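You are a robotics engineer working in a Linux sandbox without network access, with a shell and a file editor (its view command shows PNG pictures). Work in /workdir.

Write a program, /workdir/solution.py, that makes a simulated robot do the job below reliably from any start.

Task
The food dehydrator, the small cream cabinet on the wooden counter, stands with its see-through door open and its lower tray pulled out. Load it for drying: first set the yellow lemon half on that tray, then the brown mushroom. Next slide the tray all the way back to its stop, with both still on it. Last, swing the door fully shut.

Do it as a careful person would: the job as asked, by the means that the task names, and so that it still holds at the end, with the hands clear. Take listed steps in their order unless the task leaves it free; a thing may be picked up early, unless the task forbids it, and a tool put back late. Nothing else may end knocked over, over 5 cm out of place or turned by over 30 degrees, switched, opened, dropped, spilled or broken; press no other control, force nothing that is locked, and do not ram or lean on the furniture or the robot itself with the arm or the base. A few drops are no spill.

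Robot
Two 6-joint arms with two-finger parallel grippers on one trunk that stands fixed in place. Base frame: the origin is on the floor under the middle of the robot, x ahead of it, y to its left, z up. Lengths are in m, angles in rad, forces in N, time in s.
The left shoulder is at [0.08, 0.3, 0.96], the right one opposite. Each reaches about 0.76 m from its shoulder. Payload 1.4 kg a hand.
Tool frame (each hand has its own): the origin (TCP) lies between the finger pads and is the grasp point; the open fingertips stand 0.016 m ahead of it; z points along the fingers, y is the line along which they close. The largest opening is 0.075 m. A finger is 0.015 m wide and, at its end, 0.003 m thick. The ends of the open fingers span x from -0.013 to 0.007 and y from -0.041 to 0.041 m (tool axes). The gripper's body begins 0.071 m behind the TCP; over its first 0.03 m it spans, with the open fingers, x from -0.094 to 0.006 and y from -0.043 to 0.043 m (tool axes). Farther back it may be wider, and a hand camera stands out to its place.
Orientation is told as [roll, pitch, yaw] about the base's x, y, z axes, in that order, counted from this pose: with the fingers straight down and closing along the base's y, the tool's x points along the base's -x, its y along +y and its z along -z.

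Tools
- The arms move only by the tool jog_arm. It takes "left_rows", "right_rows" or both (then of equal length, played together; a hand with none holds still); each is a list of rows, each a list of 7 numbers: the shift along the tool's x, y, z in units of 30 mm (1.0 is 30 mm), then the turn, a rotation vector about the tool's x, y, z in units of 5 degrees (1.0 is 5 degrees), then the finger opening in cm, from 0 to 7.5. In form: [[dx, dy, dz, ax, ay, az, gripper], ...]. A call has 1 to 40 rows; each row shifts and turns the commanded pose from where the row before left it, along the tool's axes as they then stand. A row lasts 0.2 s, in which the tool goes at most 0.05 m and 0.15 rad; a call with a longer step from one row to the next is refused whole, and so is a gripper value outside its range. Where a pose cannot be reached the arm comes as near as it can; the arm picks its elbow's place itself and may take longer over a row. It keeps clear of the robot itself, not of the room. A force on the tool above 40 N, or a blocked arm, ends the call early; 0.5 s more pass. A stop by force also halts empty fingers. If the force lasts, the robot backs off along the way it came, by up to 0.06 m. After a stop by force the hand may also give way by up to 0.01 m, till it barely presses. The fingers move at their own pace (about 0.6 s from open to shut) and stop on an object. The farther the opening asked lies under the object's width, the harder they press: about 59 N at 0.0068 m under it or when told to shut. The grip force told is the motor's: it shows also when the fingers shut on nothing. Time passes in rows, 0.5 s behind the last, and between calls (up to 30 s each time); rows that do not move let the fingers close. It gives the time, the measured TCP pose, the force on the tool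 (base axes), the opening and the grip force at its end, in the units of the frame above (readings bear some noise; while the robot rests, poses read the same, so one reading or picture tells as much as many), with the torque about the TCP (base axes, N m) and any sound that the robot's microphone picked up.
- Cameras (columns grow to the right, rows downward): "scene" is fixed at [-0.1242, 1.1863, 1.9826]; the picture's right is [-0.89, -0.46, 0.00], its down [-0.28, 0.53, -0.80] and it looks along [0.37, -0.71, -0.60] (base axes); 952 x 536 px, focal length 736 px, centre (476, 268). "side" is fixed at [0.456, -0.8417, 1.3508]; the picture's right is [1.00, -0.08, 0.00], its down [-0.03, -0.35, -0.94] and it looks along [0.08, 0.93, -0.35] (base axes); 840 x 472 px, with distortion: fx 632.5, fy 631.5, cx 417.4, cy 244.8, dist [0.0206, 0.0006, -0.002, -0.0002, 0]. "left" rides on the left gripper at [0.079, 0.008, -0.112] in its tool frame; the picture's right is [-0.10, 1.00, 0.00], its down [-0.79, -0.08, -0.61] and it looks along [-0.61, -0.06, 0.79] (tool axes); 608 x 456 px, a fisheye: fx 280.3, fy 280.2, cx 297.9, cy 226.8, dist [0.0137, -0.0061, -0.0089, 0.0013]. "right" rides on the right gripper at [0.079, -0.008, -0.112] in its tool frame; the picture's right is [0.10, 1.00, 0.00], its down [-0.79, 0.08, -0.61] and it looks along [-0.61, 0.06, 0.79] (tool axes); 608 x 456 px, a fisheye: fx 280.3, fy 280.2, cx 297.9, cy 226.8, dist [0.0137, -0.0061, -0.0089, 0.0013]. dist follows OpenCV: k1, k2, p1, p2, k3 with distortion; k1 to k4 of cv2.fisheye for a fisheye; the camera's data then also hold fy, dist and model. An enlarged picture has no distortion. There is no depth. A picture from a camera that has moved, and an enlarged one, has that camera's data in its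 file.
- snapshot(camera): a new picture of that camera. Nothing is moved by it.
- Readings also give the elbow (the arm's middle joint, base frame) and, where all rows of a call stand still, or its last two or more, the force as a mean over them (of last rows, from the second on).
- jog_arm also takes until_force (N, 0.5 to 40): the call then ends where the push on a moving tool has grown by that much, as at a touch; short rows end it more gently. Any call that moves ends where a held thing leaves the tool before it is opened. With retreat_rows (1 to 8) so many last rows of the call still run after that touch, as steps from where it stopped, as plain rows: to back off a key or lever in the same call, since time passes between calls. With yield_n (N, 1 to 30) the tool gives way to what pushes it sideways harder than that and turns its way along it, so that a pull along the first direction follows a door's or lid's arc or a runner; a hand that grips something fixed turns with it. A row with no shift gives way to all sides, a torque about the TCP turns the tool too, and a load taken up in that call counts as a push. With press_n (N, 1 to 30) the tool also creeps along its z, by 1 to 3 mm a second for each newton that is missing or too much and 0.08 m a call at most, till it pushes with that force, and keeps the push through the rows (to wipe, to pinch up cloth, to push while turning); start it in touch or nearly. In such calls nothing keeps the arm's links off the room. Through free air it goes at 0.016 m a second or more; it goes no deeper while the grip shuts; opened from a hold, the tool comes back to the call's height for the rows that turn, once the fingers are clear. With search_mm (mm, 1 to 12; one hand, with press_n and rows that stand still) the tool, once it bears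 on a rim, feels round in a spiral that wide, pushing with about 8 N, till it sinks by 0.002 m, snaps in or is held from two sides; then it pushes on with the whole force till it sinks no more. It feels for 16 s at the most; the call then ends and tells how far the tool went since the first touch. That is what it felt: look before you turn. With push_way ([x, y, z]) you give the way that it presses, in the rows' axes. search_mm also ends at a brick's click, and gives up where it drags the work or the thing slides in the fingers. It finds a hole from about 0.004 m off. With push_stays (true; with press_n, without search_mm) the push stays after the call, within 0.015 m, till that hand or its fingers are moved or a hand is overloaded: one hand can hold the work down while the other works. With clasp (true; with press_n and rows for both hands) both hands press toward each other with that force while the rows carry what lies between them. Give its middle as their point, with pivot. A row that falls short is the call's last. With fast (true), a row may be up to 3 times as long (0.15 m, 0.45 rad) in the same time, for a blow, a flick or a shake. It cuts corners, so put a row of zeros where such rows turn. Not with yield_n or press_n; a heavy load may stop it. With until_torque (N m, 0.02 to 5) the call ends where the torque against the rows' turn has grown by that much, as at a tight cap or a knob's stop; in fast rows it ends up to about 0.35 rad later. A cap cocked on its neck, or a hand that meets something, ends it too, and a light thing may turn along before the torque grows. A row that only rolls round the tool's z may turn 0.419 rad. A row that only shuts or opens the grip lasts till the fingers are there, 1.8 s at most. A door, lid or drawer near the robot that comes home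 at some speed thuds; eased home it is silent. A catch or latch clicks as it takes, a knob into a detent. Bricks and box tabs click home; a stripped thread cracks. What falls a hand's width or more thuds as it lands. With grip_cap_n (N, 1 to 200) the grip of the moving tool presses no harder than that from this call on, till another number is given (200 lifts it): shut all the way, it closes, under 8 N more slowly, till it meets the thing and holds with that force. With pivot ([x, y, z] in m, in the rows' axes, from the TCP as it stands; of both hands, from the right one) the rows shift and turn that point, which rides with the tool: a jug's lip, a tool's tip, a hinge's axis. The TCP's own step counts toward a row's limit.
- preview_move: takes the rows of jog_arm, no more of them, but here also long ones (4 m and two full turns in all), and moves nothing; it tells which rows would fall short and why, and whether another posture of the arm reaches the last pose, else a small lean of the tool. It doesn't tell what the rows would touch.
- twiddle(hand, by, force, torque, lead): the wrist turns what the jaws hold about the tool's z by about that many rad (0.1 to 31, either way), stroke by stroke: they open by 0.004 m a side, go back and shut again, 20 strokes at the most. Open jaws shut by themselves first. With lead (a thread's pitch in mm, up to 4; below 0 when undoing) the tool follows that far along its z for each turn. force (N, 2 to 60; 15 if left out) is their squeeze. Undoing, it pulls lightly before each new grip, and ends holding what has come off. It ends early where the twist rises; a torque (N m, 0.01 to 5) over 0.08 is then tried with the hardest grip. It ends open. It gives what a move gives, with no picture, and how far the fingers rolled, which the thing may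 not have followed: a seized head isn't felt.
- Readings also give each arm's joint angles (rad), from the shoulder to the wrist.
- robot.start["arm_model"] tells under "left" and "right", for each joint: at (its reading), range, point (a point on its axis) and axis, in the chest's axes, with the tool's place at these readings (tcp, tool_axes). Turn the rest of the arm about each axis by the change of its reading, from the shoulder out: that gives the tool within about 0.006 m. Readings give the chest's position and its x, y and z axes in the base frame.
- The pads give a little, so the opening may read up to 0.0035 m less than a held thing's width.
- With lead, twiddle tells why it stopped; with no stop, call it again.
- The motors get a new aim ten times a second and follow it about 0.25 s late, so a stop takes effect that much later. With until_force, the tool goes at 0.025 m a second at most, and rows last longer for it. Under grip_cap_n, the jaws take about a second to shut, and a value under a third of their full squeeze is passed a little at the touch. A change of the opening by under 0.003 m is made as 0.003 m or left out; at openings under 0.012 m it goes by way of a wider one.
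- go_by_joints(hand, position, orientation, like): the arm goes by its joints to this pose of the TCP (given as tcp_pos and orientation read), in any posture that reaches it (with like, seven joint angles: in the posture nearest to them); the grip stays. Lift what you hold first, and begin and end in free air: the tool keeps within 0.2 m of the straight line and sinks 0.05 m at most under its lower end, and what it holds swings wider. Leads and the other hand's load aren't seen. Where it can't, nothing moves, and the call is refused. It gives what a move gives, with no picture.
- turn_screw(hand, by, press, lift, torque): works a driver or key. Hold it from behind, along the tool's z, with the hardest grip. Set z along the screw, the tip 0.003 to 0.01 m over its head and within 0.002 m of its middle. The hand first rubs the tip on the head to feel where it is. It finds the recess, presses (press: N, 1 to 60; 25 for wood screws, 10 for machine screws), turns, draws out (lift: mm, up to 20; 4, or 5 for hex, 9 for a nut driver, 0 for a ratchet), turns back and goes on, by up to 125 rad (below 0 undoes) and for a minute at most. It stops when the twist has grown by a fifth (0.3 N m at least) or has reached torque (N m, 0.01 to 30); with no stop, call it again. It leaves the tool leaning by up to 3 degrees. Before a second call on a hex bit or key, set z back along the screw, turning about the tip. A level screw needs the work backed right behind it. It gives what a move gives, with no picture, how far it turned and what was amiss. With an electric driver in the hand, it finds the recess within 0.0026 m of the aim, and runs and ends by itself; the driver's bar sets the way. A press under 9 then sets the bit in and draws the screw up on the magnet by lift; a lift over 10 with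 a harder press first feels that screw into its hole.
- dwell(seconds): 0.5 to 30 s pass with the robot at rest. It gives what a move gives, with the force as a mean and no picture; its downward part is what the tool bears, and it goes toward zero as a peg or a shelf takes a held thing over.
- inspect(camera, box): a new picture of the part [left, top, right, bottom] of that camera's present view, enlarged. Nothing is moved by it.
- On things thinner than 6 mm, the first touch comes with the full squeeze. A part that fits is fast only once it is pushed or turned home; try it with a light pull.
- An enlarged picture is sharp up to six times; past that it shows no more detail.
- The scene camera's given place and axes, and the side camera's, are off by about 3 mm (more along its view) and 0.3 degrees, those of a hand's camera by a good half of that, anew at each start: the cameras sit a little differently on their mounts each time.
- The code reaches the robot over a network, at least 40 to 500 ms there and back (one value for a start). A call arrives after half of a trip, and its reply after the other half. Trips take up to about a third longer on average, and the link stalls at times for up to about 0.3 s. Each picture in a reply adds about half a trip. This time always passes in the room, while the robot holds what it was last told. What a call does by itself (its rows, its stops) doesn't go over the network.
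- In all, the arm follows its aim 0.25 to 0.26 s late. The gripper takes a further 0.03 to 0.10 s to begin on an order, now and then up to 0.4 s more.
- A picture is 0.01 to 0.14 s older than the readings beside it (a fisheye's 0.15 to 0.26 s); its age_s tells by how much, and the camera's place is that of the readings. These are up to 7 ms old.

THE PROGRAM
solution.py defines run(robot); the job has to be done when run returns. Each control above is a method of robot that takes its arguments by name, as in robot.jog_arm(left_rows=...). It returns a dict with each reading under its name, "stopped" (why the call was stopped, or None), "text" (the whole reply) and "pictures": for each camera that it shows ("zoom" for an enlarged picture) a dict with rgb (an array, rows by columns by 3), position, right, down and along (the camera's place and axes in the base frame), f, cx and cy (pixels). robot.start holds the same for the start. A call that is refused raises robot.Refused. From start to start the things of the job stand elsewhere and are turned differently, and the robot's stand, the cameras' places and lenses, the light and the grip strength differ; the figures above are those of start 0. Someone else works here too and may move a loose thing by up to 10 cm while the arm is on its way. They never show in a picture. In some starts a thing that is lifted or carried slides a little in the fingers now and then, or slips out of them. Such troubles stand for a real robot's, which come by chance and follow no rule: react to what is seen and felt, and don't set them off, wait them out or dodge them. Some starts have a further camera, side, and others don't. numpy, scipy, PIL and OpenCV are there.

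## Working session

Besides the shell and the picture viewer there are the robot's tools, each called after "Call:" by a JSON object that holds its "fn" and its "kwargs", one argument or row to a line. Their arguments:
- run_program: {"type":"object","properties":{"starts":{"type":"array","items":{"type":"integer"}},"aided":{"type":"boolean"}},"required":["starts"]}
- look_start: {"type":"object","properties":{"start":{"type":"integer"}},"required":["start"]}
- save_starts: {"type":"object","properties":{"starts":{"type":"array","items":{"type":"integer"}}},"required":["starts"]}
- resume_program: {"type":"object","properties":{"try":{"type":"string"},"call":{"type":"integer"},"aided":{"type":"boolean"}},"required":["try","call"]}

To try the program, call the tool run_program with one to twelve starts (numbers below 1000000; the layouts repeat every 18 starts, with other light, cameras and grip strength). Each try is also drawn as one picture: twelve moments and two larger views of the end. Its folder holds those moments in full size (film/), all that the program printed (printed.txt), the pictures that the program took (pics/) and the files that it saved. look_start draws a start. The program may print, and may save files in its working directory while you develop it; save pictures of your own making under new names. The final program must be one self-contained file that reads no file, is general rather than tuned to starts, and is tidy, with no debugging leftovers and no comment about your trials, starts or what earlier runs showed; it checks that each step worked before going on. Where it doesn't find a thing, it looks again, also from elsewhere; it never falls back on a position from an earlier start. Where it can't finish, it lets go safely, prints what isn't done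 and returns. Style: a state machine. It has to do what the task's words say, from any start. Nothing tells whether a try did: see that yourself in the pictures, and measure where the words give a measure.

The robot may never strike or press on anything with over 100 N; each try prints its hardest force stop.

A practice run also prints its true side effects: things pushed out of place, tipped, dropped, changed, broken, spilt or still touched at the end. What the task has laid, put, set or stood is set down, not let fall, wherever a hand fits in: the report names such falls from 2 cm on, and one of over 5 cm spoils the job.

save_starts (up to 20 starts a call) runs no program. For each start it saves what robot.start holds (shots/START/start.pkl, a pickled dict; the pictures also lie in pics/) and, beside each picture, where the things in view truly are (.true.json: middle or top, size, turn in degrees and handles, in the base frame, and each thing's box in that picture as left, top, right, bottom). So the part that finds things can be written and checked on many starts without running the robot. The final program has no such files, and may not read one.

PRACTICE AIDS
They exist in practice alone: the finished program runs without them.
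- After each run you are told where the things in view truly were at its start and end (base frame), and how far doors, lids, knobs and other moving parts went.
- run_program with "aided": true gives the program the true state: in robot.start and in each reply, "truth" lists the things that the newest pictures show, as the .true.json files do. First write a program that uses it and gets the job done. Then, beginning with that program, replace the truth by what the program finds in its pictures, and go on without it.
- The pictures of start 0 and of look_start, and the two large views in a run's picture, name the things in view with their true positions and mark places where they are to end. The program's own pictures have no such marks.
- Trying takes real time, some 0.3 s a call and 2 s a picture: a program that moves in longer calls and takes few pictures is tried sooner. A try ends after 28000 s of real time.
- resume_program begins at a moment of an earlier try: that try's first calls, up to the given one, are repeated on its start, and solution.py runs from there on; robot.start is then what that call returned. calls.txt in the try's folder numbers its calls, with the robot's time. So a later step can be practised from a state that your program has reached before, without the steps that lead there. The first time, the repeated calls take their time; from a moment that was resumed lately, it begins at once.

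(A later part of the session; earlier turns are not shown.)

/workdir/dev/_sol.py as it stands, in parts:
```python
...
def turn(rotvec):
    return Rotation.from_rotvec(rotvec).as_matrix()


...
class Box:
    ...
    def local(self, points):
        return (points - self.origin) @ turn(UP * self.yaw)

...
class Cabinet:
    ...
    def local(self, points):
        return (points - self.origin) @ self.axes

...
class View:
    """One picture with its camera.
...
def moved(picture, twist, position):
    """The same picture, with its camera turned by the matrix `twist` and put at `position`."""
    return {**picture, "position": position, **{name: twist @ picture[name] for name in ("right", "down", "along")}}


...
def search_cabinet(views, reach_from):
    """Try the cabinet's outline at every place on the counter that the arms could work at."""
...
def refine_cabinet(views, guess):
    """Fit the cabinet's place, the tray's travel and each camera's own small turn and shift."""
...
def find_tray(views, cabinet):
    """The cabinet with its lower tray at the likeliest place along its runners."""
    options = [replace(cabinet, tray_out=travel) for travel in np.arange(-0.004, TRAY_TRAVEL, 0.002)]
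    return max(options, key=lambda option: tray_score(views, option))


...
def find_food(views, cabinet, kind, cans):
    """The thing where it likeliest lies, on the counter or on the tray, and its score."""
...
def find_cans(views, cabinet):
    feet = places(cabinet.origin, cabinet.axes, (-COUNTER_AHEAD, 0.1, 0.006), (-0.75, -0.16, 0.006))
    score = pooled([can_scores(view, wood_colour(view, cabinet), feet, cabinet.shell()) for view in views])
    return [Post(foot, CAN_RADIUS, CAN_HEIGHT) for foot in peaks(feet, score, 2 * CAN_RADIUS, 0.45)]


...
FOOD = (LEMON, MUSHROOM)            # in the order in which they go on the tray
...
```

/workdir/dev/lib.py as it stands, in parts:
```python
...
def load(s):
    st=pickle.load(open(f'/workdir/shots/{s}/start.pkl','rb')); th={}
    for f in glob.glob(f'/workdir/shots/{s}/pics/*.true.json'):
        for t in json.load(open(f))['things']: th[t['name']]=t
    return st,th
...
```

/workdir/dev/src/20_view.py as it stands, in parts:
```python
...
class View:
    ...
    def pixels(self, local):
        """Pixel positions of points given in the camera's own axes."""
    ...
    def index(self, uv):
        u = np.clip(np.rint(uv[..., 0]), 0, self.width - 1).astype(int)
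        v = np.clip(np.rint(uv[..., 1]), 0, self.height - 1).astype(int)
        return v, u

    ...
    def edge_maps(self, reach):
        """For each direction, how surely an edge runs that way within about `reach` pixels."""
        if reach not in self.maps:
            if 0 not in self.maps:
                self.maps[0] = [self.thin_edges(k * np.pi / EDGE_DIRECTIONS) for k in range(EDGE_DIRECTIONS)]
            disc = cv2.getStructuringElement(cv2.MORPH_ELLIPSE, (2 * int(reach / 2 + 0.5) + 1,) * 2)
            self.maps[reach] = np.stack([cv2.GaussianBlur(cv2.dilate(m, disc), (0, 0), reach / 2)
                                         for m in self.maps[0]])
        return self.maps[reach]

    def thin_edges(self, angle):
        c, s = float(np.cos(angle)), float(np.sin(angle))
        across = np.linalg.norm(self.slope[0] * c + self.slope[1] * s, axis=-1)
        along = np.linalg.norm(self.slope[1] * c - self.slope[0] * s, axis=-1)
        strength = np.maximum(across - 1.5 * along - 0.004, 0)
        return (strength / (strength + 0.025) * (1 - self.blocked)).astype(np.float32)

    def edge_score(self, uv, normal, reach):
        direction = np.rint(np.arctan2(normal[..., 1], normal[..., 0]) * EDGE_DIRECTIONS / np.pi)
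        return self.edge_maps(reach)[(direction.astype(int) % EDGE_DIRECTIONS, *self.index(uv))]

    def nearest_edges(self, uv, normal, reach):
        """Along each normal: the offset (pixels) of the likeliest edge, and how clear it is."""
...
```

```bash
cd /workdir/dev; cat ../runs/023_start119/pics/008_zoom.json; echo; cat > t_119.py <<'EOF'
from lib import *
import resource
d='/workdir/runs/023_start119/pics/'
def pic(n):
    p=json.load(open(d+n+'.json')); p={k:(np.array(v) if isinstance(v,list) else v) for k,v in p.items()}
    p['rgb']=cv2.imread(d+n+'.png')[:,:,::-1].copy(); return p
def mem(t): print(t, resource.getrusage(resource.RUSAGE_SELF).ru_maxrss//1024,'MB', round(time.time()-t0,1),flush=True)
t0=time.time()
vs=[View(pic(n)) for n in('001_scene','002_side')]
g=search_cabinet(vs,[0,0,0.96]); cab,err,share=refine_cabinet(vs,g); print(cab,share); mem('cab')
zs=[View(pic('007_right'))]+[View(moved(p,turn(e[:3]),p['position']+e[3:])) for p,e in zip((pic('008_zoom'),pic('009_zoom')),err)]
print([(v.width,v.height) for v in zs])
cab=find_tray(zs,cab); mem('tray')
cans=find_cans(zs,cab); mem('cans'); print([cab.local(c.foot) for c in cans])
for k in FOOD:
    f,s=find_food(zs,cab,k,cans); print(k.name,cab.local(f.middle),s); mem('food')
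EOF
timeout 200 python t_119.py; free -m; dmesg 2>/dev/null | tail -3
```

```text
{"position": [0.6244, -0.6736, 1.5562], "right": [0.9663, 0.2574, 0.0], "down": [0.1469, -0.5517, -0.821], "along": [-0.2113, 0.7934, -0.5709], "f": 1339.6, "cx": 544.0, "cy": 0.0, "age_s": 0.106}
Cabinet(origin=array([ 0.6658, -0.0185,  0.8998]), yaw=np.float64(0.0026386936039516835), tray_out=np.float64(0.16074554187204543), door_angle=np.float64(1.9198621771937625)) 0.8571428571428571
cab 315 MB 2.2
[(608, 456), (952, 536), (840, 475)]
tray 428 MB 2.9
cans 472 MB 3.5
[array([-0.057, -0.348,  0.   ]), array([-0.123, -0.258,  0.   ]), array([-0.093, -0.696,  0.   ])]
lemon half [-0.168  -0.0655  0.014 ] 0.7651266539074155
food 485 MB 5.0
mushroom [-0.0824 -0.1546  0.0302] 0.5931252360543311
food 500 MB 6.6
               total        used        free      shared  buff/cache   available
Mem:            3984         420        3165          13         623        3564
Swap:              0           0           0
```

View /workdir/runs/023_start119/pics/008_zoom.png

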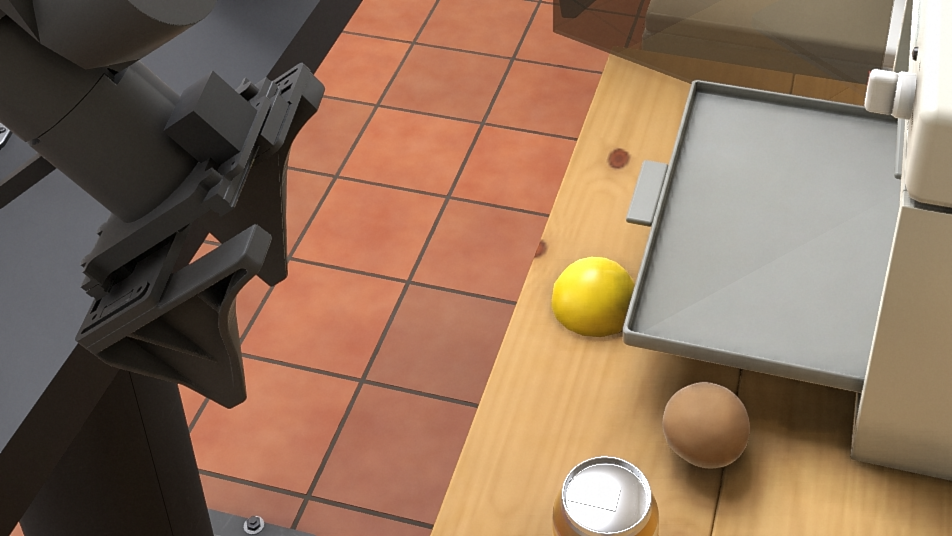

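```bash
cd /workdir/dev; sed -i 's/f.{time.time()-t:.1f}s.); t=time.time()/f"{time.time()-t:.1f}s", __import__("resource").getrusage(0).ru_maxrss\/\/1024,"MB"); t=time.time()/' smoke.py; timeout 500 python smoke.py 014_start1; cat /sys/fs/cgroup/memory.max /sys/fs/cgroup/memory.events /sys/fs/cgroup/memory.peak 2>/dev/null; ls -la --time-style=full-iso ../runs/023_start11[789] ../runs/023_start12[01] | grep -E "dev.txt|film.png|solution.py|runs|calls"
```

```text
    find_door #4 108.0 true 108.0
    find_tray #8 160 true 0.16
    find_cans #8 [[-117.0, -324.0], [-111.0, -402.0], [-135.0, -630.0]]
    find_food #8 lemon half [ -71.3 -155.5   13.8] tilt 0 score 0.73 true [ -72. -156.   15.] tilt 0
    find_food #8 mushroom [-179.3 -177.    21.9] tilt 0 score 0.60 true [-180. -178.   22.] tilt 0
    find_door #109 108.0 true 108.0
locate -> survey 3.6s 443 MB
survey -> approach 7.3s 539 MB
approach -> close_in 5.4s 539 MB
close_in -> survey 0.1s 539 MB
take -> carry 0.0s 539 MB
carry -> set_down 3.7s 539 MB
set_down -> survey 0.0s 539 MB
approach -> close_in 6.3s 539 MB
close_in -> take 0.1s 539 MB
take -> carry 0.0s 539 MB
recover -> carry 0.0s 539 MB
carry -> set_down 3.7s 539 MB
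set_down -> survey 0.0s 539 MB
push_tray -> locate 4.9s 539 MB
swing_door -> check_door 4.5s 539 MB
check_door -> swing_door 1.3s 539 MB
Not done: tray slid in, door shut
give_up -> None 0.0s 539 MB
../runs/023_start117:
-rw-r--r--  1 agent agent     1929 1970-01-01 00:00:00.000000000 +0000 calls.txt
-rw-r--r--  1 agent agent    10091 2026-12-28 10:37:48.614430902 +0000 dev.txt
-rw-r--r--  1 agent agent  1460454 1970-01-01 00:00:00.000000000 +0000 film.png
-rw-r--r--  1 agent agent    88250 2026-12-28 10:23:14.454635648 +0000 solution.py
../runs/023_start118:
-rw-r--r--  1 agent agent     1839 1970-01-01 00:00:00.000000000 +0000 calls.txt
-rw-r--r--  1 agent agent     9420 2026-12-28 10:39:11.182433919 +0000 dev.txt
-rw-r--r--  1 agent agent  1447506 1970-01-01 00:00:00.000000000 +0000 film.png
-rw-r--r--  1 agent agent    88250 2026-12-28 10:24:32.549023713 +0000 solution.py
../runs/023_start119:
-rw-r--r--  1 agent agent     134 1970-01-01 00:00:00.000000000 +0000 calls.txt
-rw-r--r--  1 agent agent     394 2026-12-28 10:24:45.630402284 +0000 dev.txt
-rw-r--r--  1 agent agent 1097555 1970-01-01 00:00:00.000000000 +0000 film.png
-rw-r--r--  1 agent agent   88250 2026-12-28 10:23:54.359914660 +0000 solution.py
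../runs/023_start120:
-rw-r--r--  1 agent agent     1896 1970-01-01 00:00:00.000000000 +0000 calls.txt
-rw-r--r--  1 agent agent     9741 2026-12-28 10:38:16.086431906 +0000 dev.txt
-rw-r--r--  1 agent agent  1430003 1970-01-01 00:00:00.000000000 +0000 film.png
-rw-r--r--  1 agent agent    88250 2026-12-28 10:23:14.960374778 +0000 solution.py
../runs/023_start121:
-rw-r--r--  1 agent agent     1937 1970-01-01 00:00:00.000000000 +0000 calls.txt
-rw-r--r--  1 agent agent    10033 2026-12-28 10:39:26.874434493 +0000 dev.txt
-rw-r--r--  1 agent agent  1459633 1970-01-01 00:00:00.000000000 +0000 film.png
-rw-r--r--  1 agent agent    88250 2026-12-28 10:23:52.118400328 +0000 solution.py
```

```bash
cd /workdir/dev; cat ed.py mk.sh; cp -r src src_v2; python - <<'EOF'
import re
p='src/20_view.py'; s=open(p).read()
s=s.replace('''"""For each direction, how surely an edge runs that way within about `reach` pixels."""''','''"""For each direction, how surely (0 to 255) an edge runs that way within about `reach` pixels."""''')
s=s.replace("return (strength / (strength + 0.025) * (1 - self.blocked)).astype(np.float32)","return np.rint(255 * strength / (strength + 0.025) * (1 - self.blocked)).astype(np.uint8)")
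s=s.replace("*self.index(uv))]\n\n    def nearest","*self.index(uv))] / 255\n\n    def nearest")
open(p,'w').write(s)
EOF
timeout 500 python smoke.py 014_start1; python t_119.py
```

```text
def sub(f,a,b,n=1):
    f='/workdir/dev/'+('src/' if f[0].isdigit() else '')+f; s=open(f).read(); assert a in s,(f,a); open(f,'w').write(s.replace(a,b) if n==0 else s.replace(a,b,n))
def between(f,a,b,new):
    f='/workdir/dev/'+('src/' if f[0].isdigit() else '')+f; s=open(f).read(); i=s.index(a); j=s.index(b,i) if b else len(s); open(f,'w').write(s[:i]+new+s[j:])
#!/bin/bash
# mk.sh extra1.py ... : library + extras -> solution.py
cd /workdir/dev; cat src/[0-8]*.py "$@" > ../solution.py; python3 -m py_compile ../solution.py && echo built; rm -rf ../__pycache__
    find_door #4 108.0 true 108.0
    find_tray #8 160 true 0.16
    find_cans #8 [[-117.0, -324.0], [-111.0, -402.0], [-135.0, -630.0]]
    find_food #8 lemon half [ -71.3 -155.5   13.8] tilt 0 score 0.73 true [ -72. -156.   15.] tilt 0
    find_food #8 mushroom [-179.3 -177.    21.9] tilt 0 score 0.60 true [-180. -178.   22.] tilt 0
    find_door #109 108.0 true 108.0
locate -> survey 2.9s 260 MB
survey -> approach 6.8s 317 MB
approach -> close_in 5.7s 317 MB
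close_in -> survey 0.1s 317 MB
take -> carry 0.0s 317 MB
carry -> set_down 3.9s 317 MB
set_down -> survey 0.0s 317 MB
approach -> close_in 6.2s 317 MB
close_in -> take 0.1s 317 MB
take -> carry 0.0s 317 MB
recover -> carry 0.0s 317 MB
carry -> set_down 3.7s 317 MB
set_down -> survey 0.0s 317 MB
push_tray -> locate 4.8s 362 MB
swing_door -> check_door 4.7s 362 MB
check_door -> swing_door 1.3s 362 MB
Not done: tray slid in, door shut
give_up -> None 0.0s 362 MB
Cabinet(origin=array([ 0.6658, -0.0185,  0.8998]), yaw=np.float64(0.0026386936039516835), tray_out=np.float64(0.16074554187204543), door_angle=np.float64(1.9198621771937625)) 0.8571428571428571
cab 169 MB 2.2
[(608, 456), (952, 536), (840, 475)]
tray 244 MB 2.9
cans 264 MB 3.6
[array([-0.057, -0.348,  0.   ]), array([-0.123, -0.258,  0.   ]), array([-0.093, -0.696,  0.   ])]
lemon half [-0.168  -0.0655  0.014 ] 0.7747267317354882
food 279 MB 5.1
mushroom [-0.0824 -0.1546  0.0302] 0.5933634173884034
food 286 MB 6.9
```

```bash
cd /workdir/dev; ./mk.sh; awk 'length>120{print FILENAME": "FNR": "length}' src/*.py; python - <<'EOF'
import ast,re,collections
s=open('/workdir/solution.py').read(); t=ast.parse(s)
words=collections.Counter(re.findall(r'[A-Za-z_][A-Za-z_0-9]*',s))
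names=set()
for n in ast.walk(t):
    if isinstance(n,(ast.FunctionDef,ast.ClassDef)): names.add(n.name)
    if isinstance(n,ast.Name) and isinstance(n.ctx,ast.Store): names.add(n.id)
    if isinstance(n,ast.Attribute) and isinstance(n.ctx,ast.Store): names.add(n.attr)
    if isinstance(n,ast.alias): names.add(n.asname or n.name)
    if isinstance(n,ast.arg): names.add(n.arg)
print([n for n in names if words[n]<2])
for f in ast.walk(t):
    if isinstance(f,ast.FunctionDef):
        st={n.id for n in ast.walk(f) if isinstance(n,ast.Name) and isinstance(n.ctx,ast.Store)}|{a.arg for a in ast.walk(f) if isinstance(a,ast.arg)}
        ld={n.id for n in ast.walk(f) if isinstance(n,ast.Name) and isinstance(n.ctx,ast.Load)}
        u=st-ld-{'_','self'}
        if u: print(f.name,u)
EOF
```

```text
built
src/30_cabinet.py: 70: 122
src/30_cabinet.py: 75: 123
src/40_things.py: 105: 121
[]
looks_like_metal {'redness'}
```

```bash
cd /workdir/dev; cat fin.py; cat rep.sh; ./rep.sh 023; python fin.py 023; python fin.py 022; ls ../runs/023_start117 ../runs/023_start117/film; cat ../runs/023_start117/dev.txt | tail -60
```

```text
import sys,glob,pickle,numpy as np
for d in sorted(glob.glob(f'/workdir/runs/{sys.argv[1]}_start*')):
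    L=pickle.load(open(d+'/log.pkl','rb')); T={}; tl=[]
    for i,(n,k,r) in enumerate(L):
        for t in r.get('truth') or []:
            T[t['name']]=t
            if t['name']=='mushroom' and (not tl or abs(tl[-1][1]-t.get('tilt',0))>12): tl.append((i,t.get('tilt',0)))
    o=np.array(T['dehydrator door']['pivot'])-[-0.007,0.138,0]
    print(d.split('/')[-1],[(((np.array(T[n]['centre'])-o)*1000).round().tolist(),T[n].get('tilt')) for n in('lemon half','mushroom')],tl)
#!/bin/bash
# rep.sh NNN : one line of states per start
for d in /workdir/runs/$1_start*; do echo "$(basename $d): $(grep -E '^[a-z]|BLOCKED|heard|Error|  press' $d/dev.txt | sed -E 's/ t=.*//; s/ +! [0-9]+ //; s/ +press #[0-9]+ reached//; s/; the commanded.*//; s/.heard.: //' | cut -c1-90 | tr '\n' ' ' | sed 's/survey approach close_in take carry set_down/PICK/g')"; done
023_start109: locate PICK PICK survey push_tray  -1.5 locate survey swing_door check_door swing_door {'click'}  2.9 check_door end 309.3 
023_start113: locate survey approach close_in survey approach close_in take carry    BLOCKED the right arm: stopped in row 7 (right hand): the held thing left the tool recover PICK PICK survey push_tray  -2.4 locate survey swing_door {'click'}  6.3 check_door end 339.1 
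023_start117: locate PICK PICK survey push_tray  -0.5 locate survey swing_door {'click'}  4.8 check_door end 260.3 
023_start118: locate PICK PICK survey push_tray  -1.0 locate survey swing_door {'click'}  1.3 check_door end 286.9 
023_start119: locate survey 
023_start120: locate PICK PICK survey push_tray  -0.5 locate survey swing_door {'click'}  5.2 check_door end 281.4 
023_start121: locate PICK PICK survey push_tray  -3.2 locate survey swing_door {'click'}  8.6 check_door end 308.6 
023_start122: locate PICK survey approach close_in PICK survey push_tray  -3.3 locate survey swing_door {'click'}  -3.0 check_door end 293.5 
023_start123: locate PICK PICK survey push_tray  -1.6 locate survey swing_door {'click'}  5.8 check_door end 284.2 
023_start124: locate survey approach close_in PICK PICK survey push_tray  -4.1 locate survey swing_door check_door swing_door {'click'}  3.8 check_door end 319.4 
023_start125: locate PICK PICK survey push_tray {'thud'}  -1.4 locate survey look_again locate survey look_again locate survey swing_door check_door swing_door {'click'}  7.8 check_door end 392.3 
../runs/023_start117:
calls.txt
cases.pkl
dev.txt
film
film.png
log.pkl
pics
printed.txt
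solution.py

../runs/023_start117/film:
00_0s.png
01_9s.png
02_31s.png
03_55s.png
04_84s.png
05_96s.png
06_129s.png
07_152s.png
08_181s.png
09_203s.png
10_238s.png
11_263s.png
    follow #50 r at [-299.9 -259.3  172.4] [10.6 42.1] miss [0.1 0.7 2.4] F [0.3 1.6 1.6] w 64.2 f 0.1
    sight_cabinet #51 share 0.92 shift [-2.2  0.7  0.1] turn [0.2 0.2 0.5]
    find_tray #53 160 true None
    find_cans #53 [[-123.0, -504.0], [-111.0, -588.0], [-111.0, -648.0]]
    find_food #53 lemon half [-78.3  -6.8  59.6] tilt 0 score 0.88 
    find_food #53 mushroom [-114.1  -92.7   66.1] tilt 0 score 0.78 
push_tray t=138.4 mt None
    follow #55 r at [-193.2  -68.5   43.6] [14.5 81.4] miss [ 0.7 -1.5 -3.7] F [-1.5 -2.8  1.4] w 5.3 f 0.0
    sight_cabinet #56 share 0.67 shift [ 0.5 -4.4  0.5] turn [-0.3  0.2 -0.4]
    follow #57 r at [-177.5  -64.9   48.5] [15.8 82.1] miss [-1.6  2.1  1.3] F [-3.7 -2.1  1.6] w 5.3 f 0.1
    follow #58 r at [-166.1  -66.6   46.9] [15.7 82.3] miss [-1.2  0.4 -0.4] F [-2.8 -1.6  1.9] w 5.3 f 0.0
    follow #59 r at [-144.3  -66.3   46.3] [15.2 82.1] miss [-5.4  0.7 -0.9] F [-7.1 -3.3  2.6] w 5.3 f 0.0
    follow #60 r at [-83.6 -67.   46.2] [14.8 82. ] miss [-4.7 -0.  -1. ] F [-6.7 -3.7  1.8] w 5.3 f 0.0
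    follow #61 r at [ -6.1 -68.1  46.5] [14.2 82.1] miss [-4.3 -1.1 -0.7] F [-8.9 -4.8  2.1] w 5.3 f 0.0
    follow #62 r at [ -4.2 -67.7  46.4] [14.2 82.1] miss [-4.4 -0.7 -0.9] F [-9.6 -3.7  1.6] w 5.3 f 0.1
    follow #63 r at [ -2.5 -68.   46.5] [14.2 82.1] miss [-3.9 -1.  -0.8] F [-9.5 -4.3  1.6] w 5.3 f 0.0
    follow #64 r at [ -1.4 -67.1  46.3] [14.2 82.1] miss [-4.  -0.1 -0.9] F [-8.1 -4.   0.9] w 5.3 f 0.0
    follow #65 r at [ -0.6 -67.5  46.4] [14.3 82. ] miss [-4.4 -0.6 -0.8] F [-9.  -4.   1.4] w 5.3 f 0.1
    follow #66 r at [  1.4 -67.3  46.5] [14.4 82.1] miss [-3.6 -0.3 -0.7] F [-9.9 -5.7  0.6] w 5.3 f 0.1
    follow #67 r at [  1.9 -67.4  46.5] [14.3 82. ] miss [-4.3 -0.4 -0.7] F [-9.1 -4.1  1.1] w 5.3 f 0.0
    follow #68 r at [  3.6 -67.2  46.5] [14.3 82. ] miss [-3.8 -0.2 -0.7] F [-9.3 -4.8  1.2] w 5.3 f 0.1
    follow #69 r at [  4.3 -67.3  46.5] [14.3 82. ] miss [-4.3 -0.3 -0.7] F [-9.3 -4.8  1.1] w 5.3 f 0.1
    follow #70 r at [  5.5 -67.1  46.3] [14.3 82. ] miss [-4.3 -0.1 -0.9] F [-12.3  -5.5   1.3] w 5.3 f 0.0
    follow #71 r at [  5.6 -67.2  46.3] [14.2 82. ] miss [-5.4 -0.2 -0.9] F [-12.1  -5.8   1.3] w 5.3 f 0.1
    follow #72 r at [  5.7 -67.1  46.3] [14.1 81.9] miss [-6.5 -0.1 -0.9] F [-14.1  -8.    1.9] w 5.3 f 0.0
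    press #72 reached -0.5
    follow #73 r at [-56.1 -65.6  42.1] [15.8 81.7] miss [-1.8  1.4 -5.1] F [ 4.7  3.6 -2.4] w 5.3 f 0.1
    follow #75 r at [-281.7 -120.8  142.6] [ 5.4 44.5] miss [-1.7 -0.8  2.6] F [-0.5 -0.7 -2.1] w 74.8 f 0.1
locate t=203.1 mt None
    find_door #79 108.0 true None
survey t=203.1 mt None
    sight_cabinet #80 share 0.83 shift [-1.5 -2.5  1.7] turn [0.5 0.4 1. ]
    find_tray #82 0 true None
    find_cans #82 [[-123.0, -504.0], [-117.0, -588.0]]
    find_food #82 lemon half [90.7 -4.  57. ] tilt 0 score 0.91 
    find_food #82 mushroom [ 44.6 -93.9  65.5] tilt 0 score 0.80 
swing_door t=203.1 mt None
    shut #83 l 15.0 w 0.6 f 0.1
    follow #84 l at [-205.1  249.2  166.3] [-53.5  67.9] miss [ 0.3  0.5 -1.9] F [-1.7 -3.  -1.9] w 0.6 f 0.0
    sight_cabinet #85 share 0.89 shift [-3.4 -8.6 -9.4] turn [1.4 1.8 0.9]
    follow #87 l at [-52.  -63.9 170.9] [-27.   68.3] miss [-2.5 -1.   2.7] F [-7.   2.1 -2.4] w 0.6 f 0.1
    ! 88 {'heard': 'click'}
    follow #88 l at [-36.5 -65.7 172.2] [-26.4  68.3] miss [-1.5 -0.9  4. ] F [-5.5  2.8 -3.7] w 0.6 f 0.1
    follow #89 l at [-36.2 -66.  171.8] [-26.4  68.3] miss [-3.  -1.2  3.6] F [-6.7  2.2 -2.7] w 0.6 f 0.1
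    follow #90 l at [-33.6 -66.2 171.4] [-26.3  68.4] miss [-2.2 -1.3  3.2] F [-6.3  3.1 -3.5] w 0.6 f 0.0
    follow #91 l at [-31.5 -65.7 172.5] [-26.6  68.3] miss [-2.  -0.9  4.2] F [-10.2   3.3  -3.4] w 0.6 f 0.0
    follow #92 l at [-30.4 -65.7 172.3] [-26.6  68.3] miss [-2.7 -0.9  4.1] F [-7.6  3.5 -3. ] w 0.6 f 0.0
    follow #93 l at [-28.2 -66.3 172.4] [-26.6  68.3] miss [-2.2 -1.4  4.2] F [-7.9  3.4 -3.3] w 0.6 f 0.0
    follow #94 l at [-26.9 -66.7 172.9] [-26.6  68.3] miss [-2.7 -1.9  4.7] F [-7.   3.5 -2.2] w 0.6 f 0.0
    follow #95 l at [-25.  -66.3 172.5] [-26.6  68.4] miss [-2.6 -1.5  4.3] F [-7.9  2.8 -3.2] w 0.6 f 0.2
    follow #96 l at [-24.3 -66.8 171.9] [-26.9  67.9] miss [-3.7 -1.9  3.7] F [-7.3  2.8 -3.5] w 0.6 f 0.0
    follow #97 l at [-24.1 -67.7 171.2] [-27.1  67.7] miss [-5.4 -2.9  3. ] F [-9.1  2.8 -3.1] w 0.5 f 0.0
    press #97 reached 4.8
    follow #98 l at [-70.9 -65.4 167.8] [-26.3  67.7] miss [-1.9 -0.5 -0.4] F [ 6.1 -2.8  2.2] w 0.6 f 0.0
    follow #99 l at [-341.   220.   174.4] [-19.6  45.8] miss [-1.  -0.   4.4] F [ 0.3 -0.9 -1.7] w 0.6 f 0.0
check_door t=260.3 mt None
    sight_cabinet #100 share 0.78 shift [ 1.8  2.6 -2.8] turn [ 0.7 -0.2 -0.5]
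    sight_cabinet #101 share 0.83 shift [-0.6  0.2 -0.4] turn [-0.1 -0.1 -0.3]
    find_door #103 0.0 true None
end 260.3Traceback (most recent call last):
  File "/workdir/dev/fin.py", line 8, in <module>
    o=np.array(T['dehydrator door']['pivot'])-[-0.007,0.138,0]
               ~^^^^^^^^^^^^^^^^^^^
KeyError: 'dehydrator door'
Traceback (most recent call last):
  File "/workdir/dev/fin.py", line 8, in <module>
    o=np.array(T['dehydrator door']['pivot'])-[-0.007,0.138,0]
               ~^^^^^^^^^^^^^^^^^^^
KeyError: 'dehydrator door'
```

```bash
cd /workdir/dev; sed -n '/^push_tray/,/^swing_door/p' ../runs/023_start125/dev.txt; grep -h "find_food.*mushroom" ../runs/02[23]_start*/dev.txt | awk '$5>20 || $4 ~ /\[[0-9]/' | head -40
```

```text
push_tray t=184.2 mt None
    follow #72 r at [-194.4  -54.4   45.8] [-14.9  81.5] miss [-0.5 -1.4 -1.4] F [-2.7 -3.1  2. ] w 4.4 f 0.0
    sight_cabinet #73 share 0.68 shift [1.3 0.8 0.7] turn [-0.  -0.1 -0.2]
    follow #74 r at [-175.4  -51.2   49.2] [-14.6  82.4] miss [0.4 1.8 2. ] F [-4.9 -2.5  1.4] w 4.4 f 0.0
    follow #75 r at [-165.   -53.2   45.5] [-14.7  82.1] miss [-0.1 -0.2 -1.8] F [-3.3 -1.2  1.5] w 4.4 f 0.2
    follow #76 r at [-140.1  -53.1   46.9] [-14.8  82.1] miss [-1.2 -0.1 -0.4] F [-8.  -1.6  2.1] w 4.4 f 0.1
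    follow #77 r at [-79.  -54.   46.8] [-15.3  82.2] miss [-0.1 -1.  -0.4] F [-6.9 -3.   1.6] w 4.4 f 0.1
    follow #78 r at [ -0.4 -55.2  47.1] [-15.5  82. ] miss [ 1.5 -2.1 -0.1] F [-9.2 -2.8  1.5] w 4.4 f 0.1
    follow #79 r at [  1.4 -55.3  47.3] [-15.4  82. ] miss [ 1.3 -2.3  0.1] F [-8.4 -2.5  1.2] w 4.4 f 0.1
    ! 80 {'heard': 'thud'}
    follow #80 r at [  3.3 -55.3  47.1] [-15.3  82.1] miss [ 2.  -2.3 -0.1] F [-9.  -2.4  1.6] w 4.4 f 0.0
    follow #81 r at [  4.4 -55.2  47.3] [-15.5  82.1] miss [ 1.9 -2.2  0.1] F [-10.1  -3.5   1.7] w 4.4 f 0.0
    follow #82 r at [  4.5 -55.2  47. ] [-15.5  82.1] miss [ 0.8 -2.2 -0.2] F [-12.1  -4.2   1.8] w 4.4 f 0.1
    follow #83 r at [  4.8 -55.3  46.9] [-15.5  82. ] miss [-0.2 -2.3 -0.3] F [-16.6  -4.7   2.1] w 4.4 f 0.1
    press #83 reached -1.4
    follow #84 r at [-51.6 -55.4  41.5] [-14.5  81.7] miss [ 3.7 -2.4 -5.7] F [ 4.8  1.1 -1.8] w 4.4 f 0.1
    follow #86 r at [-280.6 -118.4  139.9] [ 5.6 44.2] miss [-0.6  1.6 -0.1] F [-2.6 -2.3 -2.8] w 74.7 f 0.0
locate t=248.8 mt None
    find_door #90 108.0 true None
survey t=248.8 mt None
    sight_cabinet #91 share 0.88 shift [-0.8 -2.7 -1.2] turn [0.  0.3 0.2]
    find_tray #93 -2 true None
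    find_cans #93 [[-111.0, -612.0], [-123.0, -528.0]]
    find_food #93 lemon half [ 91.  -43.8  57.7] tilt 0 score 0.95 
    find_food #93 mushroom [-51.5 134.1  22.9] tilt 0 score 0.29 
look_again t=248.8 mt None
    follow #94 r at [-301.8 -401.6  169.6] [15.5 40.3] miss [-1.8 -1.6 -0.4] F [-1.3  1.8 -3. ] w 74.7 f 0.0
locate t=277.9 mt None
    find_door #98 110.0 true None
survey t=277.9 mt None
    sight_cabinet #99 share 0.77 shift [0.2 1.6 0. ] turn [ 0.5  0.1 -0.1]
    find_tray #101 -2 true None
    find_cans #101 [[-111.0, -618.0], [-123.0, -534.0]]
    find_food #101 lemon half [-102.8 -404.8   14.7] tilt 0 score 0.15 
    find_food #101 mushroom [100.9  92.8  65.1] tilt 0 score 0.74 
look_again t=277.9 mt None
    follow #102 r at [-301.3 -259.6  171.2] [10.1 42.1] miss [-1.3  0.4  1.2] F [ 2.7 -1.6  2.3] w 74.7 f 0.1
locate t=296.8 mt None
    find_door #106 110.0 true None
survey t=296.8 mt None
    sight_cabinet #107 share 0.89 shift [ 0.4 -1.5  0. ] turn [-0.4 -0.3 -0.1]
    find_tray #109 -2 true None
    find_cans #109 [[-111.0, -612.0], [-123.0, -528.0]]
    find_food #109 lemon half [ 85.6 -42.6  58.1] tilt 0 score 0.83 
    find_food #109 mushroom [93.  80.1 64.7] tilt 0 score 0.58 
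swing_door t=296.8 mt None
    find_food #100 mushroom [ 79.7 -96.4  64.6] tilt 45 score 0.54 
    find_food #104 mushroom [ 69.  -79.6  64.3] tilt 45 score 0.85 
    find_food #54 mushroom [-108.7   49.7   66.4] tilt 0 score 0.72 
    find_food #84 mushroom [50.3 44.8 64.8] tilt 45 score 0.56 
    find_food #80 mushroom [ 82.5 -77.3  64.2] tilt 0 score 0.65 
    find_food #87 mushroom [ 82.1 -73.2  64.1] tilt 0 score 0.75 
    find_food #77 mushroom [119.7 -62.4  64.2] tilt 0 score 0.59 
    find_food #77 mushroom [115.3 -63.   63.9] tilt 0 score 0.68 
    find_food #82 mushroom [ 55.  -80.5  65.8] tilt 45 score 0.87 
    find_food #90 mushroom [ 75.8 -68.8  64.1] tilt 0 score 0.78 
    find_food #109 mushroom [ 82.4 -75.6  64.1] tilt 0 score 0.72 
    find_food #82 mushroom [ 44.6 -93.9  65.5] tilt 0 score 0.80 
    find_food #80 mushroom [108.8 -58.9  63.6] tilt 0 score 0.68 
    find_food #80 mushroom [ 80.5 -83.8  64.3] tilt 0 score 0.73 
    find_food #81 mushroom [ 67.5 -71.2  64.9] tilt 0 score 0.89 
    find_food #91 mushroom [ 45.4 -81.7  66.3] tilt 81 score 0.82 
    find_food #81 mushroom [105.6 -73.1  65.5] tilt 170 score 0.66 
    find_food #86 mushroom [ 60.7 -97.4  63.7] tilt 45 score 0.87 
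    find_food #70 mushroom [-77.5  68.9  65.8] tilt 0 score 0.81 
    find_food #93 mushroom [-51.5 134.1  22.9] tilt 0 score 0.29 
    find_food #101 mushroom [100.9  92.8  65.1] tilt 0 score 0.74 
    find_food #109 mushroom [93.  80.1 64.7] tilt 0 score 0.58 
```

View /workdir/runs/023_start125/film.png

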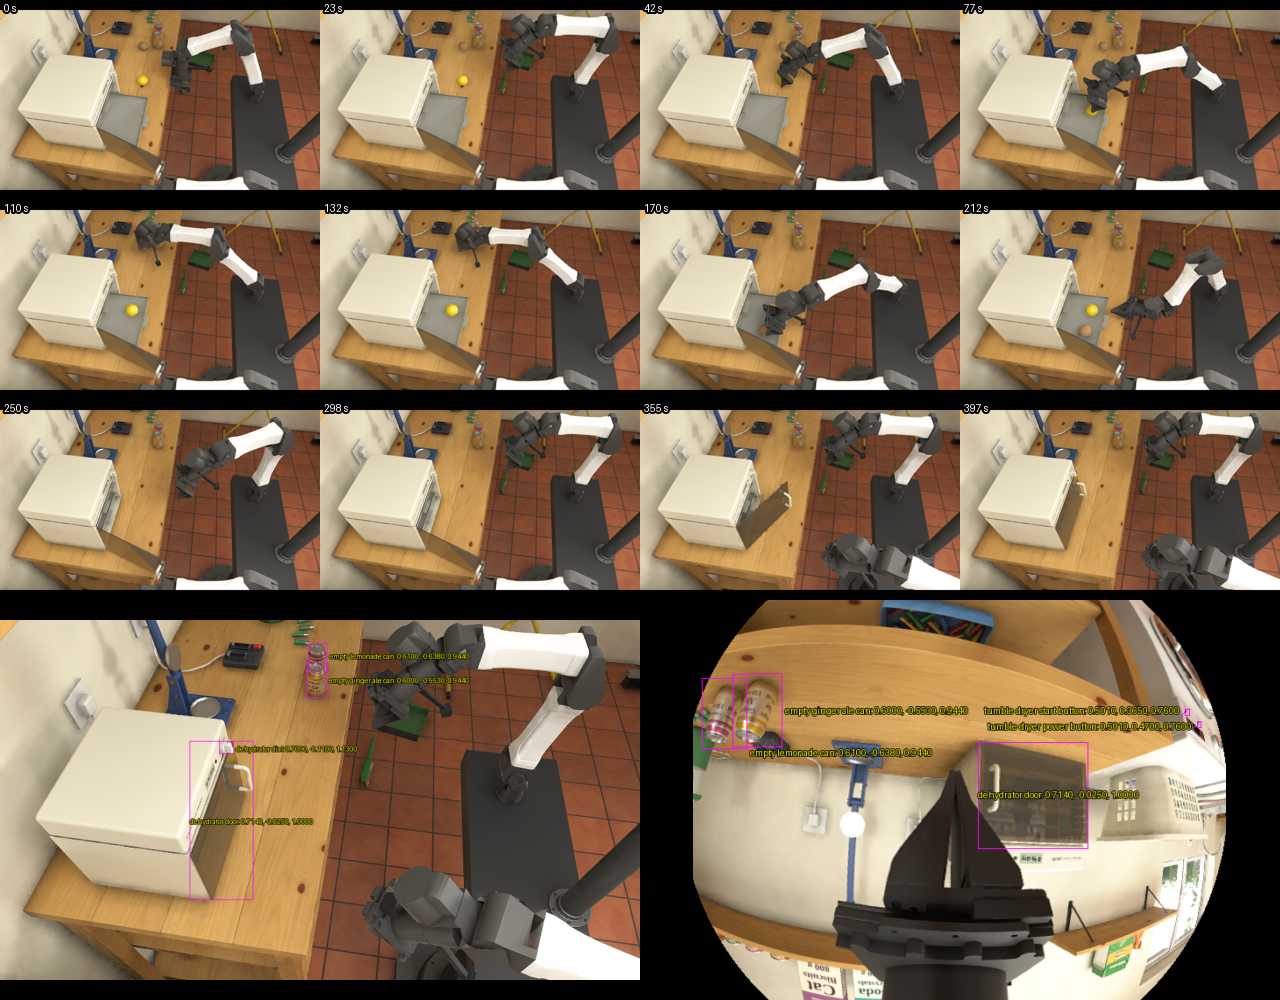

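```bash
cd /workdir/dev; python - <<'EOF'
import pickle,glob
L=pickle.load(open('/workdir/runs/023_start117/log.pkl','rb'))
for i in (87,88,89):
    n,k,r=L[i]; print(i,n,'heard' in r, r.get('heard')); print(r['text'][:900] if i==88 else '')
for d in sorted(glob.glob('/workdir/runs/0[12]*_start*/log.pkl')):
    L=pickle.load(open(d,'rb')); h=[(i,r['heard']) for i,(n,k,r) in enumerate(L) if r.get('heard')]
    if len(L)>60: print(d.split('/')[-2],len(L),h)
EOF
```

```text
87 jog_arm False None

88 jog_arm True click
time: 240.9
left_tcp_pos: [0.634, 0.0194, 1.0777]
left_orientation: [-0.024, -1.206, -0.473]
left_wrist_force: [-5.5, 2.8, -3.7]
left_wrist_torque: [-0.04, -0.09, 0.0]
left_grip_width: 0.0006
left_gripper_force: 0.1
left_joint angles: [0.442, 0.653, 0.0, 1.019, 0.264, 1.518, -0.01]
left_elbow: [0.2233, 0.2231, 1.1699]
right_tcp_pos: [0.3893, -0.0425, 1.0451]
right_orientation: [-0.016, -0.77, 0.126]
right_wrist_force: [0.3, -0.1, -0.9]
right_wrist_torque: [-0.01, -0.09, 0.0]
right_grip_width: 0.0748
right_gripper_force: 0.0
right_joint angles: [0.794, 0.134, 0.0, 1.546, 0.819, 2.03, 0.518]
right_elbow: [0.0989, -0.26, 1.222]
left joints allow a turn about the tool's z of: [1.92, -2.094]
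chest position: [-0.0001, 0.0001, 0.9599]
chest axes: [[1.0, 0.0, 0.0], [0.0, 1.0, 0.0], [0.0, 0.0, 1.0]]
heard: click
89 jog_arm False None

014_start0 123 [(113, 'thud')]
014_start1 77 [(68, 'thud')]
014_start11 76 []
014_start17 98 [(89, 'thud')]
014_start23 79 []
014_start3 82 []
014_start8 120 []
015_start10 96 [(65, 'thud'), (82, 'click')]
015_start14 95 [(66, 'thud'), (82, 'click')]
015_start15 176 [(161, 'click')]
015_start26 103 [(90, 'click')]
015_start4 102 [(67, 'thud'), (85, 'click')]
015_start6 120 [(86, 'thud'), (104, 'click')]
016_start19 148 [(81, 'thud'), (132, 'click')]
016_start20 100 [(83, 'click')]
016_start27 99 [(67, 'thud'), (86, 'click')]
016_start30 103 [(88, 'click')]
016_start31 101 [(66, 'thud'), (83, 'click')]
016_start34 109 [(68, 'thud'), (96, 'click')]
016_start35 108 [(93, 'click')]
016_start41 107 [(94, 'click')]
022_start108 120 [(106, 'click')]
022_start109 222 []
022_start110 126 [(110, 'click')]
022_start111 114 [(99, 'click')]
022_start112 102 [(86, 'click')]
022_start113 153 []
022_start114 97 [(82, 'click')]
022_start115 106 [(92, 'click')]
022_start116 112 [(69, 'thud'), (97, 'click')]
023_start109 119 [(105, 'click')]
023_start113 131 [(115, 'click')]
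023_start117 104 [(88, 'click')]
023_start118 99 [(86, 'click')]
023_start120 102 [(86, 'click')]
023_start121 104 [(86, 'click')]
023_start122 108 [(96, 'click')]
023_start123 104 [(87, 'click')]
023_start124 115 [(101, 'click')]
023_start125 141 [(80, 'thud'), (124, 'click')]
```

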